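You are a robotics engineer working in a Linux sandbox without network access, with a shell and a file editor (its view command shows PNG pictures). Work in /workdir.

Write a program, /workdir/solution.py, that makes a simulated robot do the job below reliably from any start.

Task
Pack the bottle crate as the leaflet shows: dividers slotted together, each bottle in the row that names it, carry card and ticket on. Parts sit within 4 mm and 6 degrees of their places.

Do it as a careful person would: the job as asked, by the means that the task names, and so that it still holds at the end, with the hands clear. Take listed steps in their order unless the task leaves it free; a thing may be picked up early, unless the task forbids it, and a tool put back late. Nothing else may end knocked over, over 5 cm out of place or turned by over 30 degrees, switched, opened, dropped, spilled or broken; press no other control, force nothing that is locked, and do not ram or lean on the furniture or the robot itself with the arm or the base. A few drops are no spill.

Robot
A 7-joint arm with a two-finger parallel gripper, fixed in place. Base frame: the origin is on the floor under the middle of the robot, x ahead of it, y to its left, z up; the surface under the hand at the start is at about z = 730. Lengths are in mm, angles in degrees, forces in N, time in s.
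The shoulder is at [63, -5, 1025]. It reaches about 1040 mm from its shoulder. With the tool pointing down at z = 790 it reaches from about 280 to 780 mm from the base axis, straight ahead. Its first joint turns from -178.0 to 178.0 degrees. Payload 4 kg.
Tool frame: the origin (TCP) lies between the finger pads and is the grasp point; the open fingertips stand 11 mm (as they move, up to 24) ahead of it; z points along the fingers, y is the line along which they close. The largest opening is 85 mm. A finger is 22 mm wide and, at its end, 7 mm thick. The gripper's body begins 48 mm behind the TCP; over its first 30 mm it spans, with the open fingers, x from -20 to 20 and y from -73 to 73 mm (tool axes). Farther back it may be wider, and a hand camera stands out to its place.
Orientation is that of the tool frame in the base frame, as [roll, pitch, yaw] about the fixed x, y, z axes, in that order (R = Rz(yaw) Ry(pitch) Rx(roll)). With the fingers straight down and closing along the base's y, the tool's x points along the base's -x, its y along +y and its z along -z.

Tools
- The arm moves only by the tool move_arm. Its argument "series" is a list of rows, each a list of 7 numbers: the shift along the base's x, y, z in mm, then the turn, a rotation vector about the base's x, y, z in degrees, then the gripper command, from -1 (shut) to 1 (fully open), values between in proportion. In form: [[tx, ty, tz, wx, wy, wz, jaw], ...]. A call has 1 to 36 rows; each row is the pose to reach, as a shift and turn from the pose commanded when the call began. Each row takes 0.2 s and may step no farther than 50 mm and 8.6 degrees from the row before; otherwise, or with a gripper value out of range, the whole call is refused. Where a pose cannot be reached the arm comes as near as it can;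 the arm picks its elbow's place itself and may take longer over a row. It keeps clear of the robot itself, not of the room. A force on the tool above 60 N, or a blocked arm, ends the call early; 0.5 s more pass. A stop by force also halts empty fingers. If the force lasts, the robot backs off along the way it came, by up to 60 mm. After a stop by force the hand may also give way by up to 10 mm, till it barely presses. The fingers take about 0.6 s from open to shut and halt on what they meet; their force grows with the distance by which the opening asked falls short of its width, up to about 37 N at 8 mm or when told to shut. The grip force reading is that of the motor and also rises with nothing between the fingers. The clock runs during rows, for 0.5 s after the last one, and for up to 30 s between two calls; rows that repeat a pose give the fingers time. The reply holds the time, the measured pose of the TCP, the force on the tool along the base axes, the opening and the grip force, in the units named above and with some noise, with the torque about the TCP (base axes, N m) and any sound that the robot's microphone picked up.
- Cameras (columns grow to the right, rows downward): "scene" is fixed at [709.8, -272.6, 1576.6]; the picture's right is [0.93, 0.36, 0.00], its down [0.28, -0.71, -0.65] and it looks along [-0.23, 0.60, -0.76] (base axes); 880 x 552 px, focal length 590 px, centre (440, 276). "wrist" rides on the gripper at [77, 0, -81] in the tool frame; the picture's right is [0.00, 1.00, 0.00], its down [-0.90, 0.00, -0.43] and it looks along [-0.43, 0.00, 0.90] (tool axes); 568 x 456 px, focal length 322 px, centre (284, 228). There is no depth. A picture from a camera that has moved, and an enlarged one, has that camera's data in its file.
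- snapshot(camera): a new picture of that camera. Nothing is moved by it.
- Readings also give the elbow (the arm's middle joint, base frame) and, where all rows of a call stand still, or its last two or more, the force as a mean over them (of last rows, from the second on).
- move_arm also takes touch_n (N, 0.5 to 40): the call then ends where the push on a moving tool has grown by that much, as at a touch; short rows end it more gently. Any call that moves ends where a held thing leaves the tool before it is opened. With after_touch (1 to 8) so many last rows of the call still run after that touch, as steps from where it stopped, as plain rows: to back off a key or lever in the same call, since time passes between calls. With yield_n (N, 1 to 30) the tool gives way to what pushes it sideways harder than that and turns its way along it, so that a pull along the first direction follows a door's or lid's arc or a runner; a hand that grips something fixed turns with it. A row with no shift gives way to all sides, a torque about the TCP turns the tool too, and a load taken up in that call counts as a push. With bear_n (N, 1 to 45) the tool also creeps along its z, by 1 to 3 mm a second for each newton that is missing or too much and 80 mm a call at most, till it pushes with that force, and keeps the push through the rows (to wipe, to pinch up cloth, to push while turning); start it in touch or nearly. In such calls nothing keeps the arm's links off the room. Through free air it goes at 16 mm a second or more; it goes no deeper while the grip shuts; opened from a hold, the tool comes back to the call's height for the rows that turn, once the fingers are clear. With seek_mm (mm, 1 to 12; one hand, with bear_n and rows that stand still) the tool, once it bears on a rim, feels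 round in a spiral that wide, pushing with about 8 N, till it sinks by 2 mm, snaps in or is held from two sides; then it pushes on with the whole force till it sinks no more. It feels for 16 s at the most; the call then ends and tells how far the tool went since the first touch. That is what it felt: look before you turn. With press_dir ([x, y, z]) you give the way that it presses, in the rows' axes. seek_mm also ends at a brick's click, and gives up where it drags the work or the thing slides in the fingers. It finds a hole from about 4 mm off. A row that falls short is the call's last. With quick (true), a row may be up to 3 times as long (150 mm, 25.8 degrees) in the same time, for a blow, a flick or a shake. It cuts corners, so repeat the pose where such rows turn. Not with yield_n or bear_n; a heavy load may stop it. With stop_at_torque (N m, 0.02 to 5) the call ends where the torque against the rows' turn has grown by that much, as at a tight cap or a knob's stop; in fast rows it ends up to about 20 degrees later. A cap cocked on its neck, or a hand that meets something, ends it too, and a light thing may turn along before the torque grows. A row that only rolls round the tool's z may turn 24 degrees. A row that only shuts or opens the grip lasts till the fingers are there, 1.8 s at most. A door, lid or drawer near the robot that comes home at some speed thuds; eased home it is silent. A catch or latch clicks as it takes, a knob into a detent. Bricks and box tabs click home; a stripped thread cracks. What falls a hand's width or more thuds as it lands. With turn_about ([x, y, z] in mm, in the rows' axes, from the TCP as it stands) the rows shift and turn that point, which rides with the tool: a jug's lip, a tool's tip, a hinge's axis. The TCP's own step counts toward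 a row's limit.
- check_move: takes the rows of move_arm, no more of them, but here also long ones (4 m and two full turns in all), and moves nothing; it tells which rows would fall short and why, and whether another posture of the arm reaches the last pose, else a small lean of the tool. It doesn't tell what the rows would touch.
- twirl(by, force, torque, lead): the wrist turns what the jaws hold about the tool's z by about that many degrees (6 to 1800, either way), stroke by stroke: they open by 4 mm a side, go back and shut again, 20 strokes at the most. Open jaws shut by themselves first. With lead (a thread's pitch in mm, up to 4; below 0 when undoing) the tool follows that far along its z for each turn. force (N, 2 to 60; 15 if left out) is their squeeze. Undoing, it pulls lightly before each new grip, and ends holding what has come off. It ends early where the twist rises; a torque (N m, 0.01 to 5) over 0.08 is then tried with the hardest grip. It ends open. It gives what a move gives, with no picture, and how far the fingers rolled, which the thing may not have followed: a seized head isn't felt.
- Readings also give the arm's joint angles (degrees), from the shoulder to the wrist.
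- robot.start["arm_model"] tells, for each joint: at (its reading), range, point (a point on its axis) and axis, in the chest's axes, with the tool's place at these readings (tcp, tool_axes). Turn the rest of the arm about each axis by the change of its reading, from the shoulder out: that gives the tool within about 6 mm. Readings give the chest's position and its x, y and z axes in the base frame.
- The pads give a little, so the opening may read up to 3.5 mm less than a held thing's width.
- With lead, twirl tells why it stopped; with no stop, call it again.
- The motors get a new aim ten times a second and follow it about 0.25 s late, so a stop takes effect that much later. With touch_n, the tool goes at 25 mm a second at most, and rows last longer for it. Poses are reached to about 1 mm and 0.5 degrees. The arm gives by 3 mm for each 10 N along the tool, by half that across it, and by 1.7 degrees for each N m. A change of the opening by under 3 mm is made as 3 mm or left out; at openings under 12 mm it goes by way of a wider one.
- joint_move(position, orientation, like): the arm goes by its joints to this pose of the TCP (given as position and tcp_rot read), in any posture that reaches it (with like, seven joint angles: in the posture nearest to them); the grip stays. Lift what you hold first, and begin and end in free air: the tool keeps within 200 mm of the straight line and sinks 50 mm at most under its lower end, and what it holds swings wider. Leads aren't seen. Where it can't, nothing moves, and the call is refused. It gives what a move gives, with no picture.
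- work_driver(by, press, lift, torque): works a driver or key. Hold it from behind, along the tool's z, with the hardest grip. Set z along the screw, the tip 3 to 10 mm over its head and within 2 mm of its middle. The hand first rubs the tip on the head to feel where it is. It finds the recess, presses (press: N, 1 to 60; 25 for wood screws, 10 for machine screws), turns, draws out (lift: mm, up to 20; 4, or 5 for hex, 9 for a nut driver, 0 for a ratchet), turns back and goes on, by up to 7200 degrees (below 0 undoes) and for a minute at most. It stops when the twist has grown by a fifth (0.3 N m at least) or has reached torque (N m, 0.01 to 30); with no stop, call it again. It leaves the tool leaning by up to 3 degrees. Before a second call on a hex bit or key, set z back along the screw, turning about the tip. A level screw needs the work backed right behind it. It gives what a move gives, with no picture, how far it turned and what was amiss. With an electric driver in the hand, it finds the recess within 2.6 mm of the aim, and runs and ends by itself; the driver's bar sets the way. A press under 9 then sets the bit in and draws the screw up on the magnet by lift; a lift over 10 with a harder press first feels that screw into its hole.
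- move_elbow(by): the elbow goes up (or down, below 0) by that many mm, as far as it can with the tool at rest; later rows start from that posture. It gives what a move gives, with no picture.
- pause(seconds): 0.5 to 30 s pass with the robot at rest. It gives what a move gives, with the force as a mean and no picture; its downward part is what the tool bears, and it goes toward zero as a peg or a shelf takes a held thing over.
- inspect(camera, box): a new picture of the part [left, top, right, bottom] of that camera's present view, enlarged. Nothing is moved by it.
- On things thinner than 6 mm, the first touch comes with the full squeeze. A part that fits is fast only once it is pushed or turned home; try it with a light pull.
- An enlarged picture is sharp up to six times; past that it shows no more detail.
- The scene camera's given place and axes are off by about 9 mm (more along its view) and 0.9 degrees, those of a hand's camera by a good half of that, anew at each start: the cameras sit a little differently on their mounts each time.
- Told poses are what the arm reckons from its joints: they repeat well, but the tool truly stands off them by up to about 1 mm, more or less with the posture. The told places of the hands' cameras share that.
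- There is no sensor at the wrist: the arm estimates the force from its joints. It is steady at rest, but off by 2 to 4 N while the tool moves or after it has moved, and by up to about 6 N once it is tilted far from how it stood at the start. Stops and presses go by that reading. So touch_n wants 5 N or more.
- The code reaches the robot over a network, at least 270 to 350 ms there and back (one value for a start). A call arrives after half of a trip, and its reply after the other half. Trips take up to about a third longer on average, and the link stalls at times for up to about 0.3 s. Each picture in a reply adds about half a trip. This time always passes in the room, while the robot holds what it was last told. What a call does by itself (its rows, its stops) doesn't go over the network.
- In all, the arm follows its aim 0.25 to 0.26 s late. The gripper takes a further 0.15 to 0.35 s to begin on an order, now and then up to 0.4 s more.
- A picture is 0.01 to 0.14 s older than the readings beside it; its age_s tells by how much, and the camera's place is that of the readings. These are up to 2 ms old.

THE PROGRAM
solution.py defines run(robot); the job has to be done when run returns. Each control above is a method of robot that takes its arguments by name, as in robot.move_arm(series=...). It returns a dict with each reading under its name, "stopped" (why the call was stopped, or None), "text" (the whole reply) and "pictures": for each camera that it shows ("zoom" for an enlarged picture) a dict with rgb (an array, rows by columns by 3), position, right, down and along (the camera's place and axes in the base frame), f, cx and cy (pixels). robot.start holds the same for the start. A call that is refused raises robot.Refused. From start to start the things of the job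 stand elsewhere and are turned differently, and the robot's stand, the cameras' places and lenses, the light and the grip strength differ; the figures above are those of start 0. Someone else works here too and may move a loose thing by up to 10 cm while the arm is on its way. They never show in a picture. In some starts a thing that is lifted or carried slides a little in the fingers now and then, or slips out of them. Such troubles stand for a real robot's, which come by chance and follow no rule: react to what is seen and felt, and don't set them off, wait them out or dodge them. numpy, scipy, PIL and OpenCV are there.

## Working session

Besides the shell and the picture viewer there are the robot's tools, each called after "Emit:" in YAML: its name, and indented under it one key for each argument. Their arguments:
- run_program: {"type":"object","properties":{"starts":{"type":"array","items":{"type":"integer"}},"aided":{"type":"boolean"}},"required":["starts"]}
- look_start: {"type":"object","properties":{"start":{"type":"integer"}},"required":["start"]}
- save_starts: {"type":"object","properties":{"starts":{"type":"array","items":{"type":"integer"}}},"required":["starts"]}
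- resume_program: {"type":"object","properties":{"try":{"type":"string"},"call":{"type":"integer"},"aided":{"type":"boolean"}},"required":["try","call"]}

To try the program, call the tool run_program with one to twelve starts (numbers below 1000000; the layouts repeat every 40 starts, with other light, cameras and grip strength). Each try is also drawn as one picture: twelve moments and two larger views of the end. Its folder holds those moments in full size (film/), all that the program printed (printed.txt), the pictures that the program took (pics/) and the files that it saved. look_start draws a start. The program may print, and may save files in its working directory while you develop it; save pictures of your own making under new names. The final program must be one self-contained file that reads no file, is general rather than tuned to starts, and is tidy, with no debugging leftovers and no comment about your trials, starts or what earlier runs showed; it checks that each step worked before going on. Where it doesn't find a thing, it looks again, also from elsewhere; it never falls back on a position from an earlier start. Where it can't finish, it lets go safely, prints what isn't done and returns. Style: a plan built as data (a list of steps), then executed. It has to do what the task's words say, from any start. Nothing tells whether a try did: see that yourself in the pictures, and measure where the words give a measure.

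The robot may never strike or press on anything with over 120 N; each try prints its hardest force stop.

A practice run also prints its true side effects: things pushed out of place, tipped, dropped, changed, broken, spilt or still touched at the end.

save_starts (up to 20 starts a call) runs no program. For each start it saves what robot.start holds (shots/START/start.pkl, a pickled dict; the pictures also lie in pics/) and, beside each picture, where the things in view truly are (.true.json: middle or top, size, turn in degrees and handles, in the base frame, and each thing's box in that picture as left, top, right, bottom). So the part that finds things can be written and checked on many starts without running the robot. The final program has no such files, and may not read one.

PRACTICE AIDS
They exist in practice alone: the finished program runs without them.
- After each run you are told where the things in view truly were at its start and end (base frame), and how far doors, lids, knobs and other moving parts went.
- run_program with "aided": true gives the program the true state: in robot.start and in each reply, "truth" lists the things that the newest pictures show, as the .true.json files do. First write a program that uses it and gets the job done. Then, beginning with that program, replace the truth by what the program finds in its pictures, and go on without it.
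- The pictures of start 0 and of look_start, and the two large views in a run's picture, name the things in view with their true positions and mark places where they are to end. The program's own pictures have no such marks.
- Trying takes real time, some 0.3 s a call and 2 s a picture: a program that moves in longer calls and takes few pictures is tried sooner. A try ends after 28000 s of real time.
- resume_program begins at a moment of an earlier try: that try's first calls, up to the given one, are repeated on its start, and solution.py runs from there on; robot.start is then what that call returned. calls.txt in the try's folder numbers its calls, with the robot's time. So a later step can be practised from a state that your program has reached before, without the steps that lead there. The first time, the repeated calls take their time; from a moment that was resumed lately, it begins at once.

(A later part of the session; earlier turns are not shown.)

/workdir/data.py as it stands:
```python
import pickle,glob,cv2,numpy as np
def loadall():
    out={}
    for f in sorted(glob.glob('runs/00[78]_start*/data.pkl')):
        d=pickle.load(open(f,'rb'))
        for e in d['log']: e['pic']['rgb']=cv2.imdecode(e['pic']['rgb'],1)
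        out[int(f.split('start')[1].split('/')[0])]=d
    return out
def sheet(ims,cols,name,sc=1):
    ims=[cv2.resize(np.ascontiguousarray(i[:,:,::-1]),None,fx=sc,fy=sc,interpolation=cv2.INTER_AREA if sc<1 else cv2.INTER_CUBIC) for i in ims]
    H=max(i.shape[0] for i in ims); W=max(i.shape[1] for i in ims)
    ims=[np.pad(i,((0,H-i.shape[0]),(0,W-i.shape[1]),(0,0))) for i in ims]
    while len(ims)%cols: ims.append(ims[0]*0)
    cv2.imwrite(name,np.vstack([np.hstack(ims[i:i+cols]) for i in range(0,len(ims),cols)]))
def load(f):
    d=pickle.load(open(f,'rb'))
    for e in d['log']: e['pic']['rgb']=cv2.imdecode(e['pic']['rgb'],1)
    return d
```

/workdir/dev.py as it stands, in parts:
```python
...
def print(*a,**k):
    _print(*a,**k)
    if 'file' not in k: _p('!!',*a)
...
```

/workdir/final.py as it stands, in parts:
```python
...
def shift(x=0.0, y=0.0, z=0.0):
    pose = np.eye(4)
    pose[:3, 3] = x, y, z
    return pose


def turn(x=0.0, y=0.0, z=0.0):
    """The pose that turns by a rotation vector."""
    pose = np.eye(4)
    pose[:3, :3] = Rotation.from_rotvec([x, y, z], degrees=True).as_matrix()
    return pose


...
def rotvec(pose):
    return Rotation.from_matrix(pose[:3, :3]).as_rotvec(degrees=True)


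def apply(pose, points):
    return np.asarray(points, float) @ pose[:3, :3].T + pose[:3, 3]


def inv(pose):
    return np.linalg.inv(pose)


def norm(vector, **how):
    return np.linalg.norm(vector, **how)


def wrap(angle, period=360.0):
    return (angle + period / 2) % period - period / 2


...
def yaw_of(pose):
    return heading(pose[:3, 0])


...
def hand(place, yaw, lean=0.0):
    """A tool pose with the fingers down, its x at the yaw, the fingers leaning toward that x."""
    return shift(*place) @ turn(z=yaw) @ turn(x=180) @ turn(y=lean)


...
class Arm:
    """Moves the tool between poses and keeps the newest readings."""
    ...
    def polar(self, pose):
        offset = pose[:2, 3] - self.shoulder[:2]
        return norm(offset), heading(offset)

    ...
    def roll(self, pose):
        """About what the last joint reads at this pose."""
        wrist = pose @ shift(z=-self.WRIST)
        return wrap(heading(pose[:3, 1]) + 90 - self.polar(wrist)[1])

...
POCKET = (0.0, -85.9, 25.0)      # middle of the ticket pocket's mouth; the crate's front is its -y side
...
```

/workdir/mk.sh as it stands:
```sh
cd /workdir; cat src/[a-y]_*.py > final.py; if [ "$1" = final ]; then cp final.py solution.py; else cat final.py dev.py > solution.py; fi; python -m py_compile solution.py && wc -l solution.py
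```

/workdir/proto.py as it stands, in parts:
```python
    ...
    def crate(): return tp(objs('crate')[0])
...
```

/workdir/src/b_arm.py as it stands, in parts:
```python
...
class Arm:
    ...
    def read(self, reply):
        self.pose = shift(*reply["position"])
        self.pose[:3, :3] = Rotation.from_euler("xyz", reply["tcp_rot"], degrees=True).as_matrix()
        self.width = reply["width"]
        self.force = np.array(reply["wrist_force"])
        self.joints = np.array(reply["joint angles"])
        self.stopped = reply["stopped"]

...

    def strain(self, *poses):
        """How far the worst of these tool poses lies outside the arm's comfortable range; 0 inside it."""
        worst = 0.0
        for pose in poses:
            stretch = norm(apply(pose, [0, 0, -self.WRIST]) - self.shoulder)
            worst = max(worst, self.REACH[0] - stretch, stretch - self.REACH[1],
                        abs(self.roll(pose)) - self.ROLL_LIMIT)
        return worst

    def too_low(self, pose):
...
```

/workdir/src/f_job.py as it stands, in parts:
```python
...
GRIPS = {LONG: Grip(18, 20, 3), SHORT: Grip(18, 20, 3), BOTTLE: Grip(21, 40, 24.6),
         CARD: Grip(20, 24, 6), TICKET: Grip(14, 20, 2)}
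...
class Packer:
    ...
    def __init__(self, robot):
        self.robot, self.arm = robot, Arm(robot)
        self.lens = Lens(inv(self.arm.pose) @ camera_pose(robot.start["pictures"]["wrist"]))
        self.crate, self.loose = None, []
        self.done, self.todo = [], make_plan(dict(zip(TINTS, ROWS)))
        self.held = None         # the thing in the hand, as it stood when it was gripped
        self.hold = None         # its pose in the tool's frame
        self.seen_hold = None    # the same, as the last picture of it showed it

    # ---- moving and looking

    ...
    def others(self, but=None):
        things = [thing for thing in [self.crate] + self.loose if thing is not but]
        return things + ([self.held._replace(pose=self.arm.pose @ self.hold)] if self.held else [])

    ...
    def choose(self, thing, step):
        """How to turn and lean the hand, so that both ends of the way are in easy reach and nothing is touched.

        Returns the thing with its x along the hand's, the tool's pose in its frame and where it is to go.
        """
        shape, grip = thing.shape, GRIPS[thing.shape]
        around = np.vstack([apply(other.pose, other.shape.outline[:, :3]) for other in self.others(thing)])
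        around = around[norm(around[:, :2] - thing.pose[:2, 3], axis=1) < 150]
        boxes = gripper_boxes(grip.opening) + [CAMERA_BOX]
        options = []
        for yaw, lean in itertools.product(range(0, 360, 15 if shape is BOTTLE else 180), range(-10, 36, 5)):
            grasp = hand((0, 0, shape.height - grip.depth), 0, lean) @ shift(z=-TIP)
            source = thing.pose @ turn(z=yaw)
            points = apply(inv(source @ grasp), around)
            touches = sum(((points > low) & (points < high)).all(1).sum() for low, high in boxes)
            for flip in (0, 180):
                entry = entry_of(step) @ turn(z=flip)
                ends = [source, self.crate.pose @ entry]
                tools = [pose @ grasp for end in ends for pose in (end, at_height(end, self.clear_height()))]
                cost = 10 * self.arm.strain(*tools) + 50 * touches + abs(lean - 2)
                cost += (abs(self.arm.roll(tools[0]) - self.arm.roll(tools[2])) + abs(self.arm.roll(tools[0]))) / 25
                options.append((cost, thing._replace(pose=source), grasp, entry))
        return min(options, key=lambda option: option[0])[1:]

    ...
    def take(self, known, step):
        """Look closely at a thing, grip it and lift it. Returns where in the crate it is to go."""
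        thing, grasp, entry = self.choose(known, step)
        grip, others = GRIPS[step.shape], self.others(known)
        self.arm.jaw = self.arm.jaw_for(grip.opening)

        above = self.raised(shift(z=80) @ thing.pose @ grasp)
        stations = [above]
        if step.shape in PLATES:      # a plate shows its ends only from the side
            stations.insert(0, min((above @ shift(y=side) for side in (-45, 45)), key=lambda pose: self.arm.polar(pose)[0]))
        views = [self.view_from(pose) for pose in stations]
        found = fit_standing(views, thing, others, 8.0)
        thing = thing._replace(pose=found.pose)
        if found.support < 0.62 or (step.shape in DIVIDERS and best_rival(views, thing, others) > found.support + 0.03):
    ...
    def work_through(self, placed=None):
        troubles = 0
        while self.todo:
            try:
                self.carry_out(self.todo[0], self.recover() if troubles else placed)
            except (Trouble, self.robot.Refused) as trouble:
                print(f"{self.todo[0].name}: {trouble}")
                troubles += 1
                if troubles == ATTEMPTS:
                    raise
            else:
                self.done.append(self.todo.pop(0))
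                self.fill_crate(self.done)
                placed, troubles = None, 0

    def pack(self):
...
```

```bash
cd /workdir && cat > t20.py <<'E'
from lib import *
import pickle
class R: pass
for r in sorted(glob.glob('runs/01[349]*')):
    d=pickle.load(open(r+'/data.pkl','rb'))
    if 'start' not in d or d.get('crate') is None: continue
    rb=R(); rb.start=d['start']; a=Arm(rb); c=d['crate']
    out=[]
    for lean in (-10,0,10,20,30):
      best=[]
      for flip in (0,180):
        grasp=hand((0,0,30),0,lean)@shift(z=-24)
        t=c@shift(*POCKET)@turn(x=22)@turn(z=flip)@grasp
        w=apply(t,[0,0,-a.WRIST])-a.shoulder; D=norm(w)
        U,F=420.8,314.4
        # upright elbow
        u=w/D; up=np.array([0,0,1.])-u*u[2]; up/=norm(up)
        x=(U*U-F*F+D*D)/(2*D); e=u*x+up*np.sqrt(max(U*U-x*x,0))
        f=(w-e)/F
        best.append(f'{D:.0f}/{np.degrees(np.arccos(f@t[:3,2])):.0f}/{a.roll(t):.0f}')
      out.append(' '.join(best))
    print(r[5:],np.round(a.polar(c)),round(wrap(yaw_of(c)+90-a.polar(c)[1])),' | '.join(out))
E
python t20.py
```

```text
013_start1 [495.  67.] -22 278/11/-119 348/26/44 | 309/14/-129 309/14/51 | 348/26/-136 278/11/61 | 391/40/-141 259/23/73 | 437/52/-145 255/36/85
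013_start14 [394.   9.] 2 197/24/-68 191/25/75 | 185/23/-86 185/23/94 | 191/25/-105 197/24/112 | 213/30/-120 224/29/125 | 246/37/-130 260/37/133
013_start17 [420.  17.] -9 204/23/-92 238/21/58 | 214/18/-108 214/18/72 | 238/21/-122 204/23/88 | 272/30/-132 212/30/104 | 312/40/-138 235/37/116
013_start3 [469.  43.] -5 255/16/-85 272/18/69 | 257/11/-99 257/11/81 | 272/18/-111 255/16/95 | 299/29/-121 268/26/107 | 334/40/-128 293/36/116
013_start4 [395.   1.] 1 197/24/-69 192/25/75 | 186/23/-87 186/23/93 | 192/25/-105 197/24/111 | 214/30/-120 224/29/124 | 247/37/-130 260/37/133
013_start7 [413.  25.] -25 204/23/-128 287/26/33 | 242/18/-140 242/18/40 | 287/26/-147 204/23/52 | 335/38/-151 178/38/68 | 384/50/-154 170/50/86
014_start10 [576.  62.] -20 355/2/-114 415/28/51 | 381/14/-122 381/14/58 | 415/28/-129 355/2/66 | 454/42/-134 340/16/76 | 496/55/-137 338/30/85
014_start14 [391.   9.] 1 194/25/-69 188/25/74 | 182/24/-87 182/24/93 | 188/25/-106 194/25/111 | 211/30/-121 220/29/125 | 245/36/-130 257/37/133
014_start2 [451.  55.] -15 232/18/-105 284/22/51 | 252/14/-118 252/14/62 | 284/22/-129 232/18/75 | 323/33/-136 227/28/90 | 365/45/-141 238/37/103
014_start5 [481.  65.] -25 268/13/-124 345/28/39 | 303/15/-134 303/15/46 | 345/28/-141 268/13/56 | 391/41/-145 244/25/68 | 438/54/-148 235/38/81
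014_start6 [516.  39.] 10 329/19/-63 297/11/96 | 307/7/-73 307/7/107 | 297/11/-84 329/19/117 | 299/23/-95 360/32/125 | 314/34/-104 397/44/130
014_start7 [414.  25.] -25 204/23/-128 288/26/33 | 243/18/-139 243/18/41 | 288/26/-147 204/23/52 | 336/38/-151 178/38/68 | 384/50/-154 171/50/86
014_start8 [505.  59.] -36 310/12/-142 406/36/28 | 357/22/-148 357/22/32 | 406/36/-152 310/12/38 | 457/50/-155 270/21/47 | 507/64/-156 242/38/57
014_start9 [495.  49.] 17 329/23/-52 275/12/108 | 297/11/-61 297/11/119 | 275/12/-72 329/23/128 | 265/24/-84 368/36/135 | 271/35/-95 410/48/139
019_start0 [562.  45.] -12 341/6/-101 379/22/62 | 355/8/-110 355/8/70 | 379/22/-118 341/6/79 | 411/35/-125 338/20/89 | 448/48/-130 348/33/98
019_start11 [582.  61.] -18 361/3/-109 413/27/55 | 383/12/-118 383/12/62 | 413/27/-125 361/3/71 | 450/40/-130 350/17/80 | 490/54/-134 351/30/89
019_start12 [526.  48.] -2 314/13/-83 322/15/75 | 312/4/-94 312/4/86 | 322/15/-105 314/13/97 | 343/28/-114 328/25/106 | 373/40/-121 352/37/114
019_start13 [451.  51.] 7 261/19/-64 236/18/89 | 242/14/-77 242/14/103 | 236/18/-91 261/19/116 | 246/27/-105 291/29/126 | 269/36/-115 328/40/132
019_start15 [376.  -3.] 11 206/23/-49 162/32/95 | 177/24/-65 177/24/115 | 162/32/-85 206/23/131 | 168/36/-106 246/30/140 | 192/39/-120 289/40/145
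019_start16 [483.  53.] -4 270/15/-84 283/17/71 | 270/10/-97 270/10/83 | 283/17/-109 270/15/96 | 308/28/-119 284/26/107 | 341/40/-126 309/37/116
019_start18 [562.  46.] -10 341/8/-97 373/20/65 | 352/6/-107 352/6/73 | 373/20/-115 341/8/83 | 403/34/-122 342/21/92 | 439/47/-128 355/34/101
019_start19 [532.  56.] -7 315/11/-91 337/17/69 | 320/5/-101 320/5/79 | 337/17/-111 315/11/89 | 364/30/-119 322/23/99 | 397/43/-125 341/35/108
019_start2 [450.  54.] -14 231/18/-104 281/21/52 | 250/14/-117 250/14/63 | 281/21/-128 231/18/76 | 320/33/-135 227/28/91 | 362/45/-140 239/37/103
019_start5 [482.  65.] -25 269/13/-125 347/28/39 | 304/15/-134 304/15/46 | 347/28/-141 269/13/55 | 392/41/-145 245/25/67 | 439/54/-148 235/38/80
```

```bash
cd /workdir && python - <<'E'
import re
p='src/b_arm.py'; s=open(p).read()
s=s.replace('''    def strain(self, *poses):
        """How far the worst of these tool poses lies outside the arm's comfortable range; 0 inside it."""
        worst = 0.0
        for pose in poses:
            stretch = norm(apply(pose, [0, 0, -self.WRIST]) - self.shoulder)
            worst = max(worst, self.REACH[0] - stretch, stretch - self.REACH[1],
                        abs(self.roll(pose)) - self.ROLL_LIMIT)
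        return worst
''','''    def stretch(self, pose):
        return norm(apply(pose, [0, 0, -self.WRIST]) - self.shoulder)

    def strain(self, *poses):
        """How far the worst of these tool poses lies outside the arm's comfortable range; 0 inside it."""
        worst = 0.0
        for pose in poses:
            stretch = self.stretch(pose)
            worst = max(worst, self.REACH[0] - stretch, stretch - self.REACH[1], abs(self.roll(pose)) - self.ROLL_LIMIT)
        return worst

    def effort(self, *poses):
        """A cost for working at these tool poses: high outside the comfortable range, slight where it is cramped."""
        return 10 * self.strain(*poses) + 0.5 * max(0.0, self.REACH[0] + 35 - min(map(self.stretch, poses)))
''')
open(p,'w').write(s)
p='src/f_job.py'; s=open(p).read()
s=s.replace('''                cost = 10 * self.arm.strain(*tools) + 50 * touches + abs(lean - 2)
''','''                cost = self.arm.effort(*tools) + 50 * touches + abs(lean - 2)
                cost += sum(15 for tool in self.tried if norm(rotvec(inv(tool) @ tools[2])) < 12)
''')
s=s.replace('''        self.seen_hold = None    # the same, as the last picture of it showed it
''','''        self.seen_hold = None    # the same, as the last picture of it showed it
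        self.tried = []          # the tool's poses at the crate in earlier attempts at the present step
''')
s=s.replace('''        grip, others = GRIPS[step.shape], self.others(known)
''','''        grip, others = GRIPS[step.shape], self.others(known)
        self.tried.append(self.crate.pose @ entry @ grasp)
''')
s=s.replace('''                placed, troubles = None, 0
''','''                placed, troubles, self.tried = None, 0, []
''')
open(p,'w').write(s)
E
sh mk.sh
```

```text
1363 solution.py
```

Emit:
run_program:
  starts: [42,41,43,44,46,47,48,49,50,53,54,57]
  aided: true

```text
start 42: the program ran to its end; ended at 544 s after 244 calls; force stops 0; side effects: none; picture: runs/020_start42/film.png
truly, at the start (base frame, mm): bottle crate middle [325.0, 361.0, 780.0], turned -50.0 degrees; short divider middle [-20.0, 485.0, 767.0], turned -47.0 degrees; short divider middle [5.0, 508.0, 767.0], turned -47.0 degrees; short divider middle [30.0, 531.0, 767.0], turned -47.0 degrees; long divider middle [86.0, 522.0, 767.0], turned -47.0 degrees; long divider middle [111.0, 545.0, 767.0], turned -47.0 degrees; carry card middle [188.0, 617.0, 765.0], turned -47.0 degrees; round ticket middle [101.0, 406.0, 756.0], turned -47.0 degrees; small olive oil bottle middle [601.0, 156.0, 792.0], turned -146.0 degrees; small olive oil bottle middle [548.0, -17.0, 792.0], turned 29.0 degrees; small olive oil bottle middle [597.0, 272.0, 792.0], turned -72.0 degrees; small vinegar bottle middle [544.0, 99.0, 792.0], turned 103.0 degrees; small vinegar bottle middle [428.0, 103.0, 792.0], turned -45.0 degrees; small vinegar bottle middle [718.0, 152.0, 792.0], turned 2.0 degrees; small date syrup bottle middle [605.0, 39.0, 792.0], turned 140.0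 degrees; small date syrup bottle middle [661.0, 96.0, 792.0], turned -109.0 degrees
truly, at the end (base frame, mm): bottle crate middle [326.0, 361.0, 780.0], turned -50.0 degrees; short divider middle [329.0, 364.0, 769.0], turned -140.0 degrees; short divider middle [296.0, 402.0, 769.0], turned -140.0 degrees; short divider middle [5.0, 509.0, 751.0], turned -47.0 degrees; long divider middle [348.0, 380.0, 769.0], turned -50.0 degrees; long divider middle [309.0, 348.0, 769.0], turned -50.0 degrees; carry card middle [188.0, 617.0, 765.0], turned -47.0 degrees; small olive oil bottle middle [601.0, 156.0, 792.0], turned -146.0 degrees; small olive oil bottle middle [548.0, -17.0, 792.0], turned 29.0 degrees; small olive oil bottle middle [597.0, 272.0, 792.0], turned -72.0 degrees; small vinegar bottle middle [544.0, 99.0, 792.0], turned 103.0 degrees; small vinegar bottle middle [428.0, 103.0, 792.0], turned -45.0 degrees; small vinegar bottle middle [718.0, 152.0, 792.0], turned 2.0 degrees; small date syrup bottle middle [605.0, 39.0, 792.0], turned 140.0 degrees; small date syrup bottle middle [661.0, 96.0, 792.0], turned -109.0 degrees; small date syrup bottle middle [658.0, 212.0, 792.0], turned -35.0 degrees
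short divider: it does not go in
short divider: it was not found
short divider: it was not found
short divider: it was not found
short divider: it was not found
Giving up: it was not found. Not done: short divider, olive oil, olive oil, olive oil, vinegar, vinegar, vinegar, date syrup, date syrup, date syrup, rose water, rose water, rose water, carry card, ticket.

start 41: the program ran to its end; ended at 764 s after 374 calls; force stops 0; side effects: none; picture: runs/020_start41/film.png
truly, at the start (base frame, mm): bottle crate middle [248.0, 454.0, 780.0], turned -45.0 degrees; short divider middle [-93.0, 571.0, 767.0], turned -45.0 degrees; short divider middle [-69.0, 595.0, 767.0], turned -45.0 degrees; short divider middle [-45.0, 619.0, 767.0], turned -45.0 degrees; long divider middle [11.0, 612.0, 767.0], turned -45.0 degrees; long divider middle [35.0, 636.0, 767.0], turned -45.0 degrees; carry card middle [109.0, 711.0, 765.0], turned -45.0 degrees; round ticket middle [30.0, 497.0, 756.0], turned -45.0 degrees; small olive oil bottle middle [495.0, 262.0, 792.0], turned -146.0 degrees; small olive oil bottle middle [442.0, 89.0, 792.0], turned 29.0 degrees; small olive oil bottle middle [491.0, 378.0, 792.0], turned -72.0 degrees; small vinegar bottle middle [438.0, 205.0, 792.0], turned 103.0 degrees; small vinegar bottle middle [322.0, 209.0, 792.0], turned -45.0 degrees; small vinegar bottle middle [612.0, 258.0, 792.0], turned 2.0 degrees; small date syrup bottle middle [498.0, 145.0, 792.0], turned 140.0 degrees; small date syrup bottle middle [555.0, 202.0, 792.0], turned -109.0 degrees
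truly, at the end (base frame, mm): bottle crate middle [248.0, 454.0, 780.0], turned -45.0 degrees; short divider middle [251.0, 457.0, 769.0], turned -135.0 degrees; short divider middle [215.0, 492.0, 769.0], turned -135.0 degrees; short divider middle [286.0, 421.0, 769.0], turned -135.0 degrees; long divider middle [268.0, 474.0, 769.0], turned -45.0 degrees; long divider middle [233.0, 439.0, 769.0], turned -45.0 degrees; carry card middle [251.0, 457.0, 861.0], turned -45.0 degrees; round ticket middle [190.0, 396.0, 756.0], turned -45.0 degrees; small olive oil bottle middle [199.0, 510.0, 794.0], turned -56.0 degrees; small olive oil bottle middle [233.0, 544.0, 794.0], turned 149.0 degrees; small olive oil bottle middle [163.0, 475.0, 794.0], turned 18.0 degrees; small vinegar bottle middle [234.0, 474.0, 794.0], turned -152.0 degrees; small vinegar bottle middle [269.0, 510.0, 794.0], turned 45.0 degrees; small vinegar bottle middle [197.0, 439.0, 794.0], turned 107.0 degrees; small date syrup bottle middle [303.0, 473.0, 794.0], turned -115.0 degrees; small date syrup bottle middle [268.0, 440.0, 794.0], turned -4.0 degrees
The crate is packed.

start 43: the program ran to its end; ended at 796 s after 382 calls; force stops 0; side effects: none; picture: runs/020_start43/film.png
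truly, at the start (base frame, mm): bottle crate middle [399.0, 315.0, 780.0], turned -52.0 degrees; short divider middle [4.0, 457.0, 767.0], turned -44.0 degrees; short divider middle [28.0, 481.0, 767.0], turned -44.0 degrees; short divider middle [51.0, 506.0, 767.0], turned -44.0 degrees; long divider middle [107.0, 499.0, 767.0], turned -44.0 degrees; long divider middle [131.0, 524.0, 767.0], turned -44.0 degrees; carry card middle [204.0, 600.0, 765.0], turned -44.0 degrees; round ticket middle [128.0, 384.0, 756.0], turned -44.0 degrees; small olive oil bottle middle [636.0, 120.0, 792.0], turned -146.0 degrees; small olive oil bottle middle [583.0, -53.0, 792.0], turned 29.0 degrees; small olive oil bottle middle [633.0, 237.0, 792.0], turned -72.0 degrees; small vinegar bottle middle [580.0, 64.0, 792.0], turned 103.0 degrees; small vinegar bottle middle [463.0, 67.0, 792.0], turned -45.0 degrees; small vinegar bottle middle [753.0, 117.0, 792.0], turned 2.0 degrees; small date syrup bottle middle [640.0, 4.0, 792.0], turned 140.0 degrees; small date syrup bottle middle [697.0, 60.0, 792.0], turned -109.0 degrees
truly, at the end (base frame, mm): bottle crate middle [399.0, 315.0, 780.0], turned -52.0 degrees; short divider middle [403.0, 318.0, 769.0], turned -142.0 degrees; short divider middle [372.0, 357.0, 769.0], turned -142.0 degrees; short divider middle [435.0, 278.0, 769.0], turned -142.0 degrees; long divider middle [423.0, 333.0, 769.0], turned -52.0 degrees; long divider middle [384.0, 302.0, 769.0], turned -52.0 degrees; carry card middle [403.0, 317.0, 861.0], turned -52.0 degrees; round ticket middle [335.0, 266.0, 756.0], turned -52.0 degrees; small olive oil bottle middle [357.0, 377.0, 794.0], turned -33.0 degrees; small olive oil bottle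 middle [396.0, 408.0, 794.0], turned 162.0 degrees; small olive oil bottle middle [318.0, 346.0, 794.0], turned 26.0 degrees; small vinegar bottle middle [388.0, 337.0, 794.0], turned -144.0 degrees; small vinegar bottle middle [427.0, 368.0, 794.0], turned 68.0 degrees; small vinegar bottle middle [349.0, 307.0, 794.0], turned 115.0 degrees; small date syrup bottle middle [458.0, 328.0, 794.0], turned -107.0 degrees; small date syrup bottle middle [419.0, 298.0, 794.0], turned 4.0 degrees
The crate is packed.

start 44: the program ran to its end; ended at 796 s after 378 calls; force stops 0; side effects: none; picture: runs/020_start44/film.png
truly, at the start (base frame, mm): bottle crate middle [449.0, 7.0, 780.0], turned -87.0 degrees; short divider middle [275.0, 400.0, 767.0], turned -90.0 degrees; short divider middle [309.0, 401.0, 767.0], turned -90.0 degrees; short divider middle [343.0, 401.0, 767.0], turned -90.0 degrees; long divider middle [377.0, 356.0, 767.0], turned -90.0 degrees; long divider middle [411.0, 356.0, 767.0], turned -90.0 degrees; carry card middle [517.0, 357.0, 765.0], turned -90.0 degrees; round ticket middle [310.0, 261.0, 756.0], turned -90.0 degrees; small olive oil bottle middle [485.0, -265.0, 792.0], turned 169.0 degrees; small olive oil bottle middle [325.0, -350.0, 792.0], turned -16.0 degrees; small olive oil bottle middle [565.0, -180.0, 792.0], turned -117.0 degrees; small vinegar bottle middle [405.0, -265.0, 792.0], turned 58.0 degrees; small vinegar bottle middle [325.0, -180.0, 792.0], turned -90.0 degrees; small vinegar bottle middle [565.0, -350.0, 792.0], turned -43.0 degrees; small date syrup bottle middle [405.0, -350.0, 792.0], turned 95.0 degrees; small date syrup bottle middle [485.0, -350.0, 792.0], turned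 -154.0 degrees
truly, at the end (base frame, mm): bottle crate middle [450.0, 7.0, 780.0], turned -87.0 degrees; short divider middle [454.0, 8.0, 769.0], turned -177.0 degrees; short divider middle [451.0, 58.0, 769.0], turned -177.0 degrees; short divider middle [456.0, -42.0, 769.0], turned -177.0 degrees; long divider middle [479.0, 9.0, 769.0], turned -87.0 degrees; long divider middle [429.0, 7.0, 769.0], turned -87.0 degrees; carry card middle [455.0, 8.0, 861.0], turned -87.0 degrees; round ticket middle [368.0, 4.0, 756.0], turned -87.0 degrees; small olive oil bottle middle [451.0, 82.0, 794.0], turned -98.0 degrees; small olive oil bottle middle [501.0, 84.0, 794.0], turned 77.0 degrees; small olive oil bottle middle [401.0, 79.0, 794.0], turned -24.0 degrees; small vinegar bottle middle [453.0, 32.0, 794.0], turned 151.0 degrees; small vinegar bottle middle [504.0, 35.0, 794.0], turned 3.0 degrees; small vinegar bottle middle [405.0, 29.0, 794.0], turned 50.0 degrees; small date syrup bottle middle [455.0, -18.0, 794.0], turned -121.0 degrees; small date syrup bottle middle [405.0, -20.0, 794.0], turned -62.0 degrees
The crate is packed.

start 46: the program ran to its end; ended at 751 s after 376 calls; force stops 0; side effects: none; picture: runs/020_start46/film.png
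truly, at the start (base frame, mm): bottle crate middle [456.0, 325.0, 780.0], turned -40.0 degrees; short divider middle [82.0, 466.0, 767.0], turned -46.0 degrees; short divider middle [106.0, 490.0, 767.0], turned -46.0 degrees; short divider middle [131.0, 513.0, 767.0], turned -46.0 degrees; long divider middle [187.0, 504.0, 767.0], turned -46.0 degrees; long divider middle [211.0, 528.0, 767.0], turned -46.0 degrees; carry card middle [288.0, 601.0, 765.0], turned -46.0 degrees; round ticket middle [203.0, 389.0, 756.0], turned -46.0 degrees; small olive oil bottle middle [672.0, 156.0, 792.0], turned -146.0 degrees; small olive oil bottle middle [619.0, -17.0, 792.0], turned 29.0 degrees; small olive oil bottle middle [668.0, 273.0, 792.0], turned -72.0 degrees; small vinegar bottle middle [615.0, 99.0, 792.0], turned 103.0 degrees; small vinegar bottle middle [498.0, 103.0, 792.0], turned -45.0 degrees; small vinegar bottle middle [788.0, 152.0, 792.0], turned 2.0 degrees; small date syrup bottle middle [675.0, 39.0, 792.0], turned 140.0 degrees; small date syrup bottle middle [732.0, 96.0, 792.0], turned -109.0 degrees
truly, at the end (base frame, mm): bottle crate middle [455.0, 326.0, 780.0], turned -40.0 degrees; short divider middle [458.0, 329.0, 769.0], turned -130.0 degrees; short divider middle [420.0, 361.0, 769.0], turned -130.0 degrees; short divider middle [497.0, 297.0, 769.0], turned -130.0 degrees; long divider middle [474.0, 348.0, 769.0], turned -40.0 degrees; long divider middle [442.0, 310.0, 769.0], turned -40.0 degrees; carry card middle [459.0, 329.0, 861.0], turned -40.0 degrees; round ticket middle [403.0, 263.0, 756.0], turned -40.0 degrees; small olive oil bottle middle [402.0, 377.0, 794.0], turned 173.0 degrees; small olive oil bottle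 middle [434.0, 416.0, 794.0], turned 79.0 degrees; small olive oil bottle middle [369.0, 340.0, 794.0], turned -112.0 degrees; small vinegar bottle middle [439.0, 346.0, 794.0], turned 63.0 degrees; small vinegar bottle middle [471.0, 382.0, 794.0], turned -85.0 degrees; small vinegar bottle middle [407.0, 306.0, 794.0], turned -38.0 degrees; small date syrup bottle middle [478.0, 313.0, 794.0], turned -149.0 degrees; small date syrup bottle middle [445.0, 274.0, 794.0], turned -75.0 degrees
The crate is packed.

start 47: the program ran to its end; ended at 770 s after 375 calls; force stops 0; side effects: none; picture: runs/020_start47/film.png
truly, at the start (base frame, mm): bottle crate middle [429.0, 176.0, 780.0], turned -90.0 degrees; short divider middle [283.0, 511.0, 767.0], turned -90.0 degrees; short divider middle [317.0, 510.0, 767.0], turned -90.0 degrees; short divider middle [351.0, 510.0, 767.0], turned -90.0 degrees; long divider middle [385.0, 465.0, 767.0], turned -90.0 degrees; long divider middle [419.0, 465.0, 767.0], turned -90.0 degrees; carry card middle [525.0, 464.0, 765.0], turned -90.0 degrees; round ticket middle [316.0, 370.0, 756.0], turned -90.0 degrees; small olive oil bottle middle [485.0, -165.0, 792.0], turned 169.0 degrees; small olive oil bottle middle [325.0, -250.0, 792.0], turned -16.0 degrees; small olive oil bottle middle [565.0, -80.0, 792.0], turned -117.0 degrees; small vinegar bottle middle [405.0, -165.0, 792.0], turned 58.0 degrees; small vinegar bottle middle [325.0, -80.0, 792.0], turned -90.0 degrees; small vinegar bottle middle [565.0, -250.0, 792.0], turned -43.0 degrees; small date syrup bottle middle [405.0, -250.0, 792.0], turned 95.0 degrees; small date syrup bottle middle [485.0, -250.0, 792.0], turned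 -154.0 degrees
truly, at the end (base frame, mm): bottle crate middle [429.0, 176.0, 780.0], turned -90.0 degrees; short divider middle [433.0, 176.0, 769.0], turned 180.0 degrees; short divider middle [433.0, 227.0, 769.0], turned 180.0 degrees; short divider middle [432.0, 126.0, 769.0], turned 180.0 degrees; long divider middle [458.0, 176.0, 769.0], turned -90.0 degrees; long divider middle [408.0, 176.0, 769.0], turned -90.0 degrees; carry card middle [433.0, 176.0, 861.0], turned -90.0 degrees; round ticket middle [347.0, 176.0, 756.0], turned -90.0 degrees; small olive oil bottle middle [434.0, 250.0, 794.0], turned -102.0 degrees; small olive oil bottle middle [483.0, 250.0, 794.0], turned 74.0 degrees; small olive oil bottle middle [384.0, 250.0, 794.0], turned -27.0 degrees; small vinegar bottle middle [435.0, 202.0, 794.0], turned 147.0 degrees; small vinegar bottle middle [483.0, 201.0, 794.0], turned 0.0 degrees; small vinegar bottle middle [384.0, 201.0, 794.0], turned 47.0 degrees; small date syrup bottle middle [434.0, 151.0, 794.0], turned -64.0 degrees; small date syrup bottle middle [384.0, 151.0, 794.0], turned 10.0 degrees
The crate is packed.

start 48: the program ran to its end; ended at 758 s after 373 calls; force stops 0; side effects: none; picture: runs/020_start48/film.png
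truly, at the start (base frame, mm): bottle crate middle [319.0, 431.0, 780.0], turned -67.0 degrees; short divider middle [-33.0, 567.0, 767.0], turned -45.0 degrees; short divider middle [-9.0, 591.0, 767.0], turned -45.0 degrees; short divider middle [14.0, 615.0, 767.0], turned -45.0 degrees; long divider middle [70.0, 608.0, 767.0], turned -45.0 degrees; long divider middle [94.0, 632.0, 767.0], turned -45.0 degrees; carry card middle [168.0, 708.0, 765.0], turned -45.0 degrees; round ticket middle [90.0, 493.0, 756.0], turned -45.0 degrees; small olive oil bottle middle [566.0, 262.0, 792.0], turned -146.0 degrees; small olive oil bottle middle [513.0, 89.0, 792.0], turned 29.0 degrees; small olive oil bottle middle [562.0, 379.0, 792.0], turned -72.0 degrees; small vinegar bottle middle [509.0, 205.0, 792.0], turned 103.0 degrees; small vinegar bottle middle [392.0, 209.0, 792.0], turned -45.0 degrees; small vinegar bottle middle [682.0, 258.0, 792.0], turned 2.0 degrees; small date syrup bottle middle [569.0, 145.0, 792.0], turned 140.0 degrees; small date syrup bottle middle [626.0, 202.0, 792.0], turned -109.0 degrees
truly, at the end (base frame, mm): bottle crate middle [318.0, 431.0, 780.0], turned -67.0 degrees; short divider middle [322.0, 432.0, 769.0], turned -157.0 degrees; short divider middle [303.0, 478.0, 769.0], turned -157.0 degrees; short divider middle [342.0, 386.0, 769.0], turned -157.0 degrees; long divider middle [346.0, 442.0, 769.0], turned -67.0 degrees; long divider middle [300.0, 422.0, 769.0], turned -67.0 degrees; carry card middle [322.0, 433.0, 861.0], turned -67.0 degrees; round ticket middle [243.0, 399.0, 756.0], turned -67.0 degrees; small olive oil bottle middle [292.0, 501.0, 794.0], turned -63.0 degrees; small olive oil bottle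 middle [340.0, 519.0, 794.0], turned 127.0 degrees; small olive oil bottle middle [247.0, 482.0, 794.0], turned -4.0 degrees; small vinegar bottle middle [312.0, 454.0, 794.0], turned -174.0 degrees; small vinegar bottle middle [358.0, 474.0, 794.0], turned 23.0 degrees; small vinegar bottle middle [267.0, 435.0, 794.0], turned 85.0 degrees; small date syrup bottle middle [378.0, 428.0, 794.0], turned -137.0 degrees; small date syrup bottle middle [333.0, 409.0, 794.0], turned -26.0 degrees
The crate is packed.

start 49: the program ran to its end; ended at 766 s after 377 calls; force stops 0; side effects: none; picture: runs/020_start49/film.png
truly, at the start (base frame, mm): bottle crate middle [381.0, 371.0, 780.0], turned -24.0 degrees; short divider middle [30.0, 502.0, 767.0], turned -44.0 degrees; short divider middle [54.0, 526.0, 767.0], turned -44.0 degrees; short divider middle [78.0, 551.0, 767.0], turned -44.0 degrees; long divider middle [134.0, 544.0, 767.0], turned -44.0 degrees; long divider middle [157.0, 568.0, 767.0], turned -44.0 degrees; carry card middle [231.0, 644.0, 765.0], turned -44.0 degrees; round ticket middle [155.0, 429.0, 756.0], turned -44.0 degrees; small olive oil bottle middle [636.0, 191.0, 792.0], turned -146.0 degrees; small olive oil bottle middle [583.0, 18.0, 792.0], turned 29.0 degrees; small olive oil bottle middle [633.0, 308.0, 792.0], turned -72.0 degrees; small vinegar bottle middle [580.0, 135.0, 792.0], turned 103.0 degrees; small vinegar bottle middle [463.0, 138.0, 792.0], turned -45.0 degrees; small vinegar bottle middle [753.0, 188.0, 792.0], turned 2.0 degrees; small date syrup bottle middle [640.0, 75.0, 792.0], turned 140.0 degrees; small date syrup bottle middle [696.0, 131.0, 792.0], turned -109.0 degrees
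truly, at the end (base frame, mm): bottle crate middle [381.0, 371.0, 780.0], turned -24.0 degrees; short divider middle [383.0, 374.0, 769.0], turned -114.0 degrees; short divider middle [337.0, 395.0, 769.0], turned -114.0 degrees; short divider middle [428.0, 354.0, 769.0], turned -114.0 degrees; long divider middle [393.0, 397.0, 769.0], turned -24.0 degrees; long divider middle [372.0, 352.0, 769.0], turned -24.0 degrees; carry card middle [383.0, 374.0, 861.0], turned -25.0 degrees; round ticket middle [348.0, 296.0, 756.0], turned -24.0 degrees; small olive oil bottle middle [315.0, 405.0, 794.0], turned -170.0 degrees; small olive oil bottle middle [335.0, 450.0, 794.0], turned 5.0 degrees; small olive oil bottle middle [294.0, 359.0, 794.0], turned -97.0 degrees; small vinegar bottle middle [360.0, 385.0, 794.0], turned 79.0 degrees; small vinegar bottle middle [339.0, 338.0, 794.0], turned -22.0 degrees; small date syrup bottle middle [426.0, 409.0, 794.0], turned 116.0 degrees; small date syrup bottle middle [406.0, 363.0, 794.0], turned -133.0 degrees; small date syrup bottle middle [385.0, 318.0, 794.0], turned -75.0 degrees
The crate is packed.

start 50: the program ran to its end; ended at 782 s after 370 calls; force stops 0; side effects: none; picture: runs/020_start50/film.png
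truly, at the start (base frame, mm): bottle crate middle [330.0, 507.0, 780.0], turned -48.0 degrees; short divider middle [-70.0, 662.0, 767.0], turned -45.0 degrees; short divider middle [-45.0, 686.0, 767.0], turned -45.0 degrees; short divider middle [-21.0, 710.0, 767.0], turned -45.0 degrees; long divider middle [35.0, 702.0, 767.0], turned -45.0 degrees; long divider middle [59.0, 726.0, 767.0], turned -45.0 degrees; carry card middle [134.0, 801.0, 765.0], turned -45.0 degrees; round ticket middle [53.0, 587.0, 756.0], turned -45.0 degrees; small olive oil bottle middle [566.0, 333.0, 792.0], turned -146.0 degrees; small olive oil bottle middle [513.0, 159.0, 792.0], turned 29.0 degrees; small olive oil bottle middle [562.0, 449.0, 792.0], turned -72.0 degrees; small vinegar bottle middle [509.0, 276.0, 792.0], turned 103.0 degrees; small vinegar bottle middle [392.0, 279.0, 792.0], turned -45.0 degrees; small vinegar bottle middle [682.0, 329.0, 792.0], turned 2.0 degrees; small date syrup bottle middle [569.0, 216.0, 792.0], turned 140.0 degrees; small date syrup bottle middle [626.0, 272.0, 792.0], turned -109.0 degrees
truly, at the end (base frame, mm): bottle crate middle [329.0, 507.0, 780.0], turned -48.0 degrees; short divider middle [332.0, 510.0, 769.0], turned -138.0 degrees; short divider middle [298.0, 547.0, 769.0], turned -138.0 degrees; short divider middle [366.0, 473.0, 769.0], turned -138.0 degrees; long divider middle [351.0, 527.0, 769.0], turned -48.0 degrees; long divider middle [313.0, 493.0, 769.0], turned -48.0 degrees; carry card middle [333.0, 510.0, 861.0], turned -48.0 degrees; round ticket middle [269.0, 453.0, 756.0], turned -48.0 degrees; small olive oil bottle middle [281.0, 566.0, 794.0], turned -59.0 degrees; small olive oil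 bottle middle [319.0, 598.0, 794.0], turned 131.0 degrees; small olive oil bottle middle [246.0, 532.0, 794.0], turned 15.0 degrees; small vinegar bottle middle [316.0, 528.0, 794.0], turned -170.0 degrees; small vinegar bottle middle [352.0, 562.0, 794.0], turned 42.0 degrees; small vinegar bottle middle [279.0, 494.0, 794.0], turned 104.0 degrees; small date syrup bottle middle [350.0, 492.0, 794.0], turned -7.0 degrees; small date syrup bottle middle [313.0, 457.0, 794.0], turned 52.0 degrees
The crate is packed.

start 53: the program ran to its end; ended at 939 s after 444 calls; force stops 0; side effects: none; picture: runs/020_start53/film.png
truly, at the start (base frame, mm): bottle crate middle [343.0, 345.0, 780.0], turned -32.0 degrees; short divider middle [2.0, 483.0, 767.0], turned -45.0 degrees; short divider middle [26.0, 507.0, 767.0], turned -45.0 degrees; short divider middle [50.0, 531.0, 767.0], turned -45.0 degrees; long divider middle [106.0, 523.0, 767.0], turned -45.0 degrees; long divider middle [130.0, 547.0, 767.0], turned -45.0 degrees; carry card middle [205.0, 622.0, 765.0], turned -45.0 degrees; round ticket middle [125.0, 408.0, 756.0], turned -45.0 degrees; small olive oil bottle middle [601.0, 156.0, 792.0], turned -146.0 degrees; small olive oil bottle middle [548.0, -18.0, 792.0], turned 29.0 degrees; small olive oil bottle middle [598.0, 272.0, 792.0], turned -72.0 degrees; small vinegar bottle middle [544.0, 99.0, 792.0], turned 103.0 degrees; small vinegar bottle middle [428.0, 103.0, 792.0], turned -45.0 degrees; small vinegar bottle middle [718.0, 152.0, 792.0], turned 2.0 degrees; small date syrup bottle middle [605.0, 39.0, 792.0], turned 140.0 degrees; small date syrup bottle middle [661.0, 95.0, 792.0], turned -109.0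 degrees
truly, at the end (base frame, mm): bottle crate middle [343.0, 345.0, 780.0], turned -32.0 degrees; short divider middle [344.0, 350.0, 769.0], turned -122.0 degrees; short divider middle [301.0, 376.0, 769.0], turned -122.0 degrees; short divider middle [386.0, 323.0, 769.0], turned -122.0 degrees; long divider middle [358.0, 370.0, 769.0], turned -32.0 degrees; long divider middle [331.0, 328.0, 769.0], turned -32.0 degrees; carry card middle [344.0, 350.0, 861.0], turned -32.0 degrees; round ticket middle [300.0, 276.0, 756.0], turned -32.0 degrees; small olive oil bottle middle [281.0, 390.0, 794.0], turned -28.0 degrees; small olive oil bottle middle [308.0, 432.0, 794.0], turned 177.0 degrees; small olive oil bottle middle [254.0, 347.0, 794.0], turned 47.0 degrees; small vinegar bottle middle [322.0, 364.0, 794.0], turned 71.0 degrees; small vinegar bottle middle [350.0, 405.0, 794.0], turned -77.0 degrees; small vinegar bottle middle [296.0, 320.0, 794.0], turned -31.0 degrees; small date syrup bottle middle [365.0, 336.0, 794.0], turned -141.0 degrees; small date syrup bottle middle [339.0, 294.0, 794.0], turned -67.0 degrees
long divider: stopped in row 6: the held thing left the tool; the commanded pose is now the measured one
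ticket: it is not seen in its place
The crate is packed.

start 54: the program ran to its end; ended at 790 s after 378 calls; force stops 0; side effects: none; picture: runs/020_start54/film.png
truly, at the start (base frame, mm): bottle crate middle [441.0, 57.0, 780.0], turned -80.0 degrees; short divider middle [286.0, 402.0, 767.0], turned -92.0 degrees; short divider middle [320.0, 400.0, 767.0], turned -92.0 degrees; short divider middle [354.0, 399.0, 767.0], turned -92.0 degrees; long divider middle [386.0, 353.0, 767.0], turned -92.0 degrees; long divider middle [420.0, 351.0, 767.0], turned -92.0 degrees; carry card middle [526.0, 347.0, 765.0], turned -92.0 degrees; round ticket middle [314.0, 260.0, 756.0], turned -92.0 degrees; small olive oil bottle middle [485.0, -265.0, 792.0], turned 169.0 degrees; small olive oil bottle middle [325.0, -350.0, 792.0], turned -16.0 degrees; small olive oil bottle middle [565.0, -180.0, 792.0], turned -117.0 degrees; small vinegar bottle middle [405.0, -265.0, 792.0], turned 58.0 degrees; small vinegar bottle middle [325.0, -180.0, 792.0], turned -90.0 degrees; small vinegar bottle middle [565.0, -350.0, 792.0], turned -43.0 degrees; small date syrup bottle middle [405.0, -350.0, 792.0], turned 95.0 degrees; small date syrup bottle middle [485.0, -350.0, 792.0], turned -154.0 degrees
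truly, at the end (base frame, mm): bottle crate middle [441.0, 58.0, 780.0], turned -80.0 degrees; short divider middle [445.0, 59.0, 769.0], turned -170.0 degrees; short divider middle [436.0, 109.0, 769.0], turned -170.0 degrees; short divider middle [453.0, 11.0, 769.0], turned -170.0 degrees; long divider middle [469.0, 64.0, 769.0], turned -80.0 degrees; long divider middle [420.0, 55.0, 769.0], turned -80.0 degrees; carry card middle [446.0, 61.0, 861.0], turned -79.0 degrees; round ticket middle [360.0, 44.0, 756.0], turned -80.0 degrees; small olive oil bottle middle [431.0, 133.0, 794.0], turned -91.0 degrees; small olive oil bottle middle [481.0, 142.0, 794.0], turned 84.0 degrees; small olive oil bottle middle [383.0, 125.0, 794.0], turned -17.0 degrees; small vinegar bottle middle [440.0, 84.0, 794.0], turned 158.0 degrees; small vinegar bottle middle [490.0, 93.0, 794.0], turned 10.0 degrees; small vinegar bottle middle [391.0, 75.0, 794.0], turned 57.0 degrees; small date syrup bottle middle [450.0, 35.0, 794.0], turned -113.0 degrees; small date syrup bottle middle [400.0, 27.0, 794.0], turned -55.0 degrees
The crate is packed.

start 57: the program ran to its end; ended at 1060 s after 495 calls; force stops 0; side effects: none; picture: runs/020_start57/film.png
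truly, at the start (base frame, mm): bottle crate middle [456.0, 120.0, 780.0], turned -82.0 degrees; short divider middle [277.0, 470.0, 767.0], turned -89.0 degrees; short divider middle [311.0, 471.0, 767.0], turned -89.0 degrees; short divider middle [345.0, 472.0, 767.0], turned -89.0 degrees; long divider middle [380.0, 428.0, 767.0], turned -89.0 degrees; long divider middle [414.0, 429.0, 767.0], turned -89.0 degrees; carry card middle [520.0, 431.0, 765.0], turned -89.0 degrees; round ticket middle [314.0, 331.0, 756.0], turned -89.0 degrees; small olive oil bottle middle [485.0, -165.0, 792.0], turned 169.0 degrees; small olive oil bottle middle [325.0, -250.0, 792.0], turned -16.0 degrees; small olive oil bottle middle [565.0, -80.0, 792.0], turned -117.0 degrees; small vinegar bottle middle [405.0, -165.0, 792.0], turned 58.0 degrees; small vinegar bottle middle [325.0, -80.0, 792.0], turned -90.0 degrees; small vinegar bottle middle [565.0, -250.0, 792.0], turned -43.0 degrees; small date syrup bottle middle [405.0, -250.0, 792.0], turned 95.0 degrees; small date syrup bottle middle [485.0, -250.0, 792.0], turned -154.0 degrees
truly, at the end (base frame, mm): bottle crate middle [454.0, 121.0, 780.0], turned -82.0 degrees; short divider middle [458.0, 122.0, 769.0], turned -172.0 degrees; short divider middle [451.0, 172.0, 769.0], turned -172.0 degrees; short divider middle [465.0, 73.0, 769.0], turned -172.0 degrees; carry card middle [458.0, 123.0, 861.0], turned -82.0 degrees; round ticket middle [373.0, 109.0, 756.0], turned 99.0 degrees; small olive oil bottle middle [449.0, 197.0, 794.0], turned -93.0 degrees; small olive oil bottle middle [497.0, 204.0, 794.0], turned 82.0 degrees; small olive oil bottle middle [399.0, 190.0, 794.0], turned -19.0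 degrees; small vinegar bottle middle [456.0, 146.0, 794.0], turned 156.0 degrees; small vinegar bottle middle [505.0, 153.0, 794.0], turned 8.0 degrees; small vinegar bottle middle [405.0, 142.0, 794.0], turned -3.0 degrees; small date syrup bottle middle [513.0, 104.0, 794.0], turned 143.0 degrees; small date syrup bottle middle [463.0, 98.0, 794.0], turned -56.0 degrees; small date syrup bottle middle [412.0, 91.0, 794.0], turned 18.0 degrees; small rose water bottle middle [469.0, 47.0, 794.0], turned 29.0 degrees
vinegar: stopped in row 6: the held thing left the tool; the commanded pose is now the measured one
date syrup: stopped in row 4: the held thing left the tool; the commanded pose is now the measured one
The crate is packed.
```

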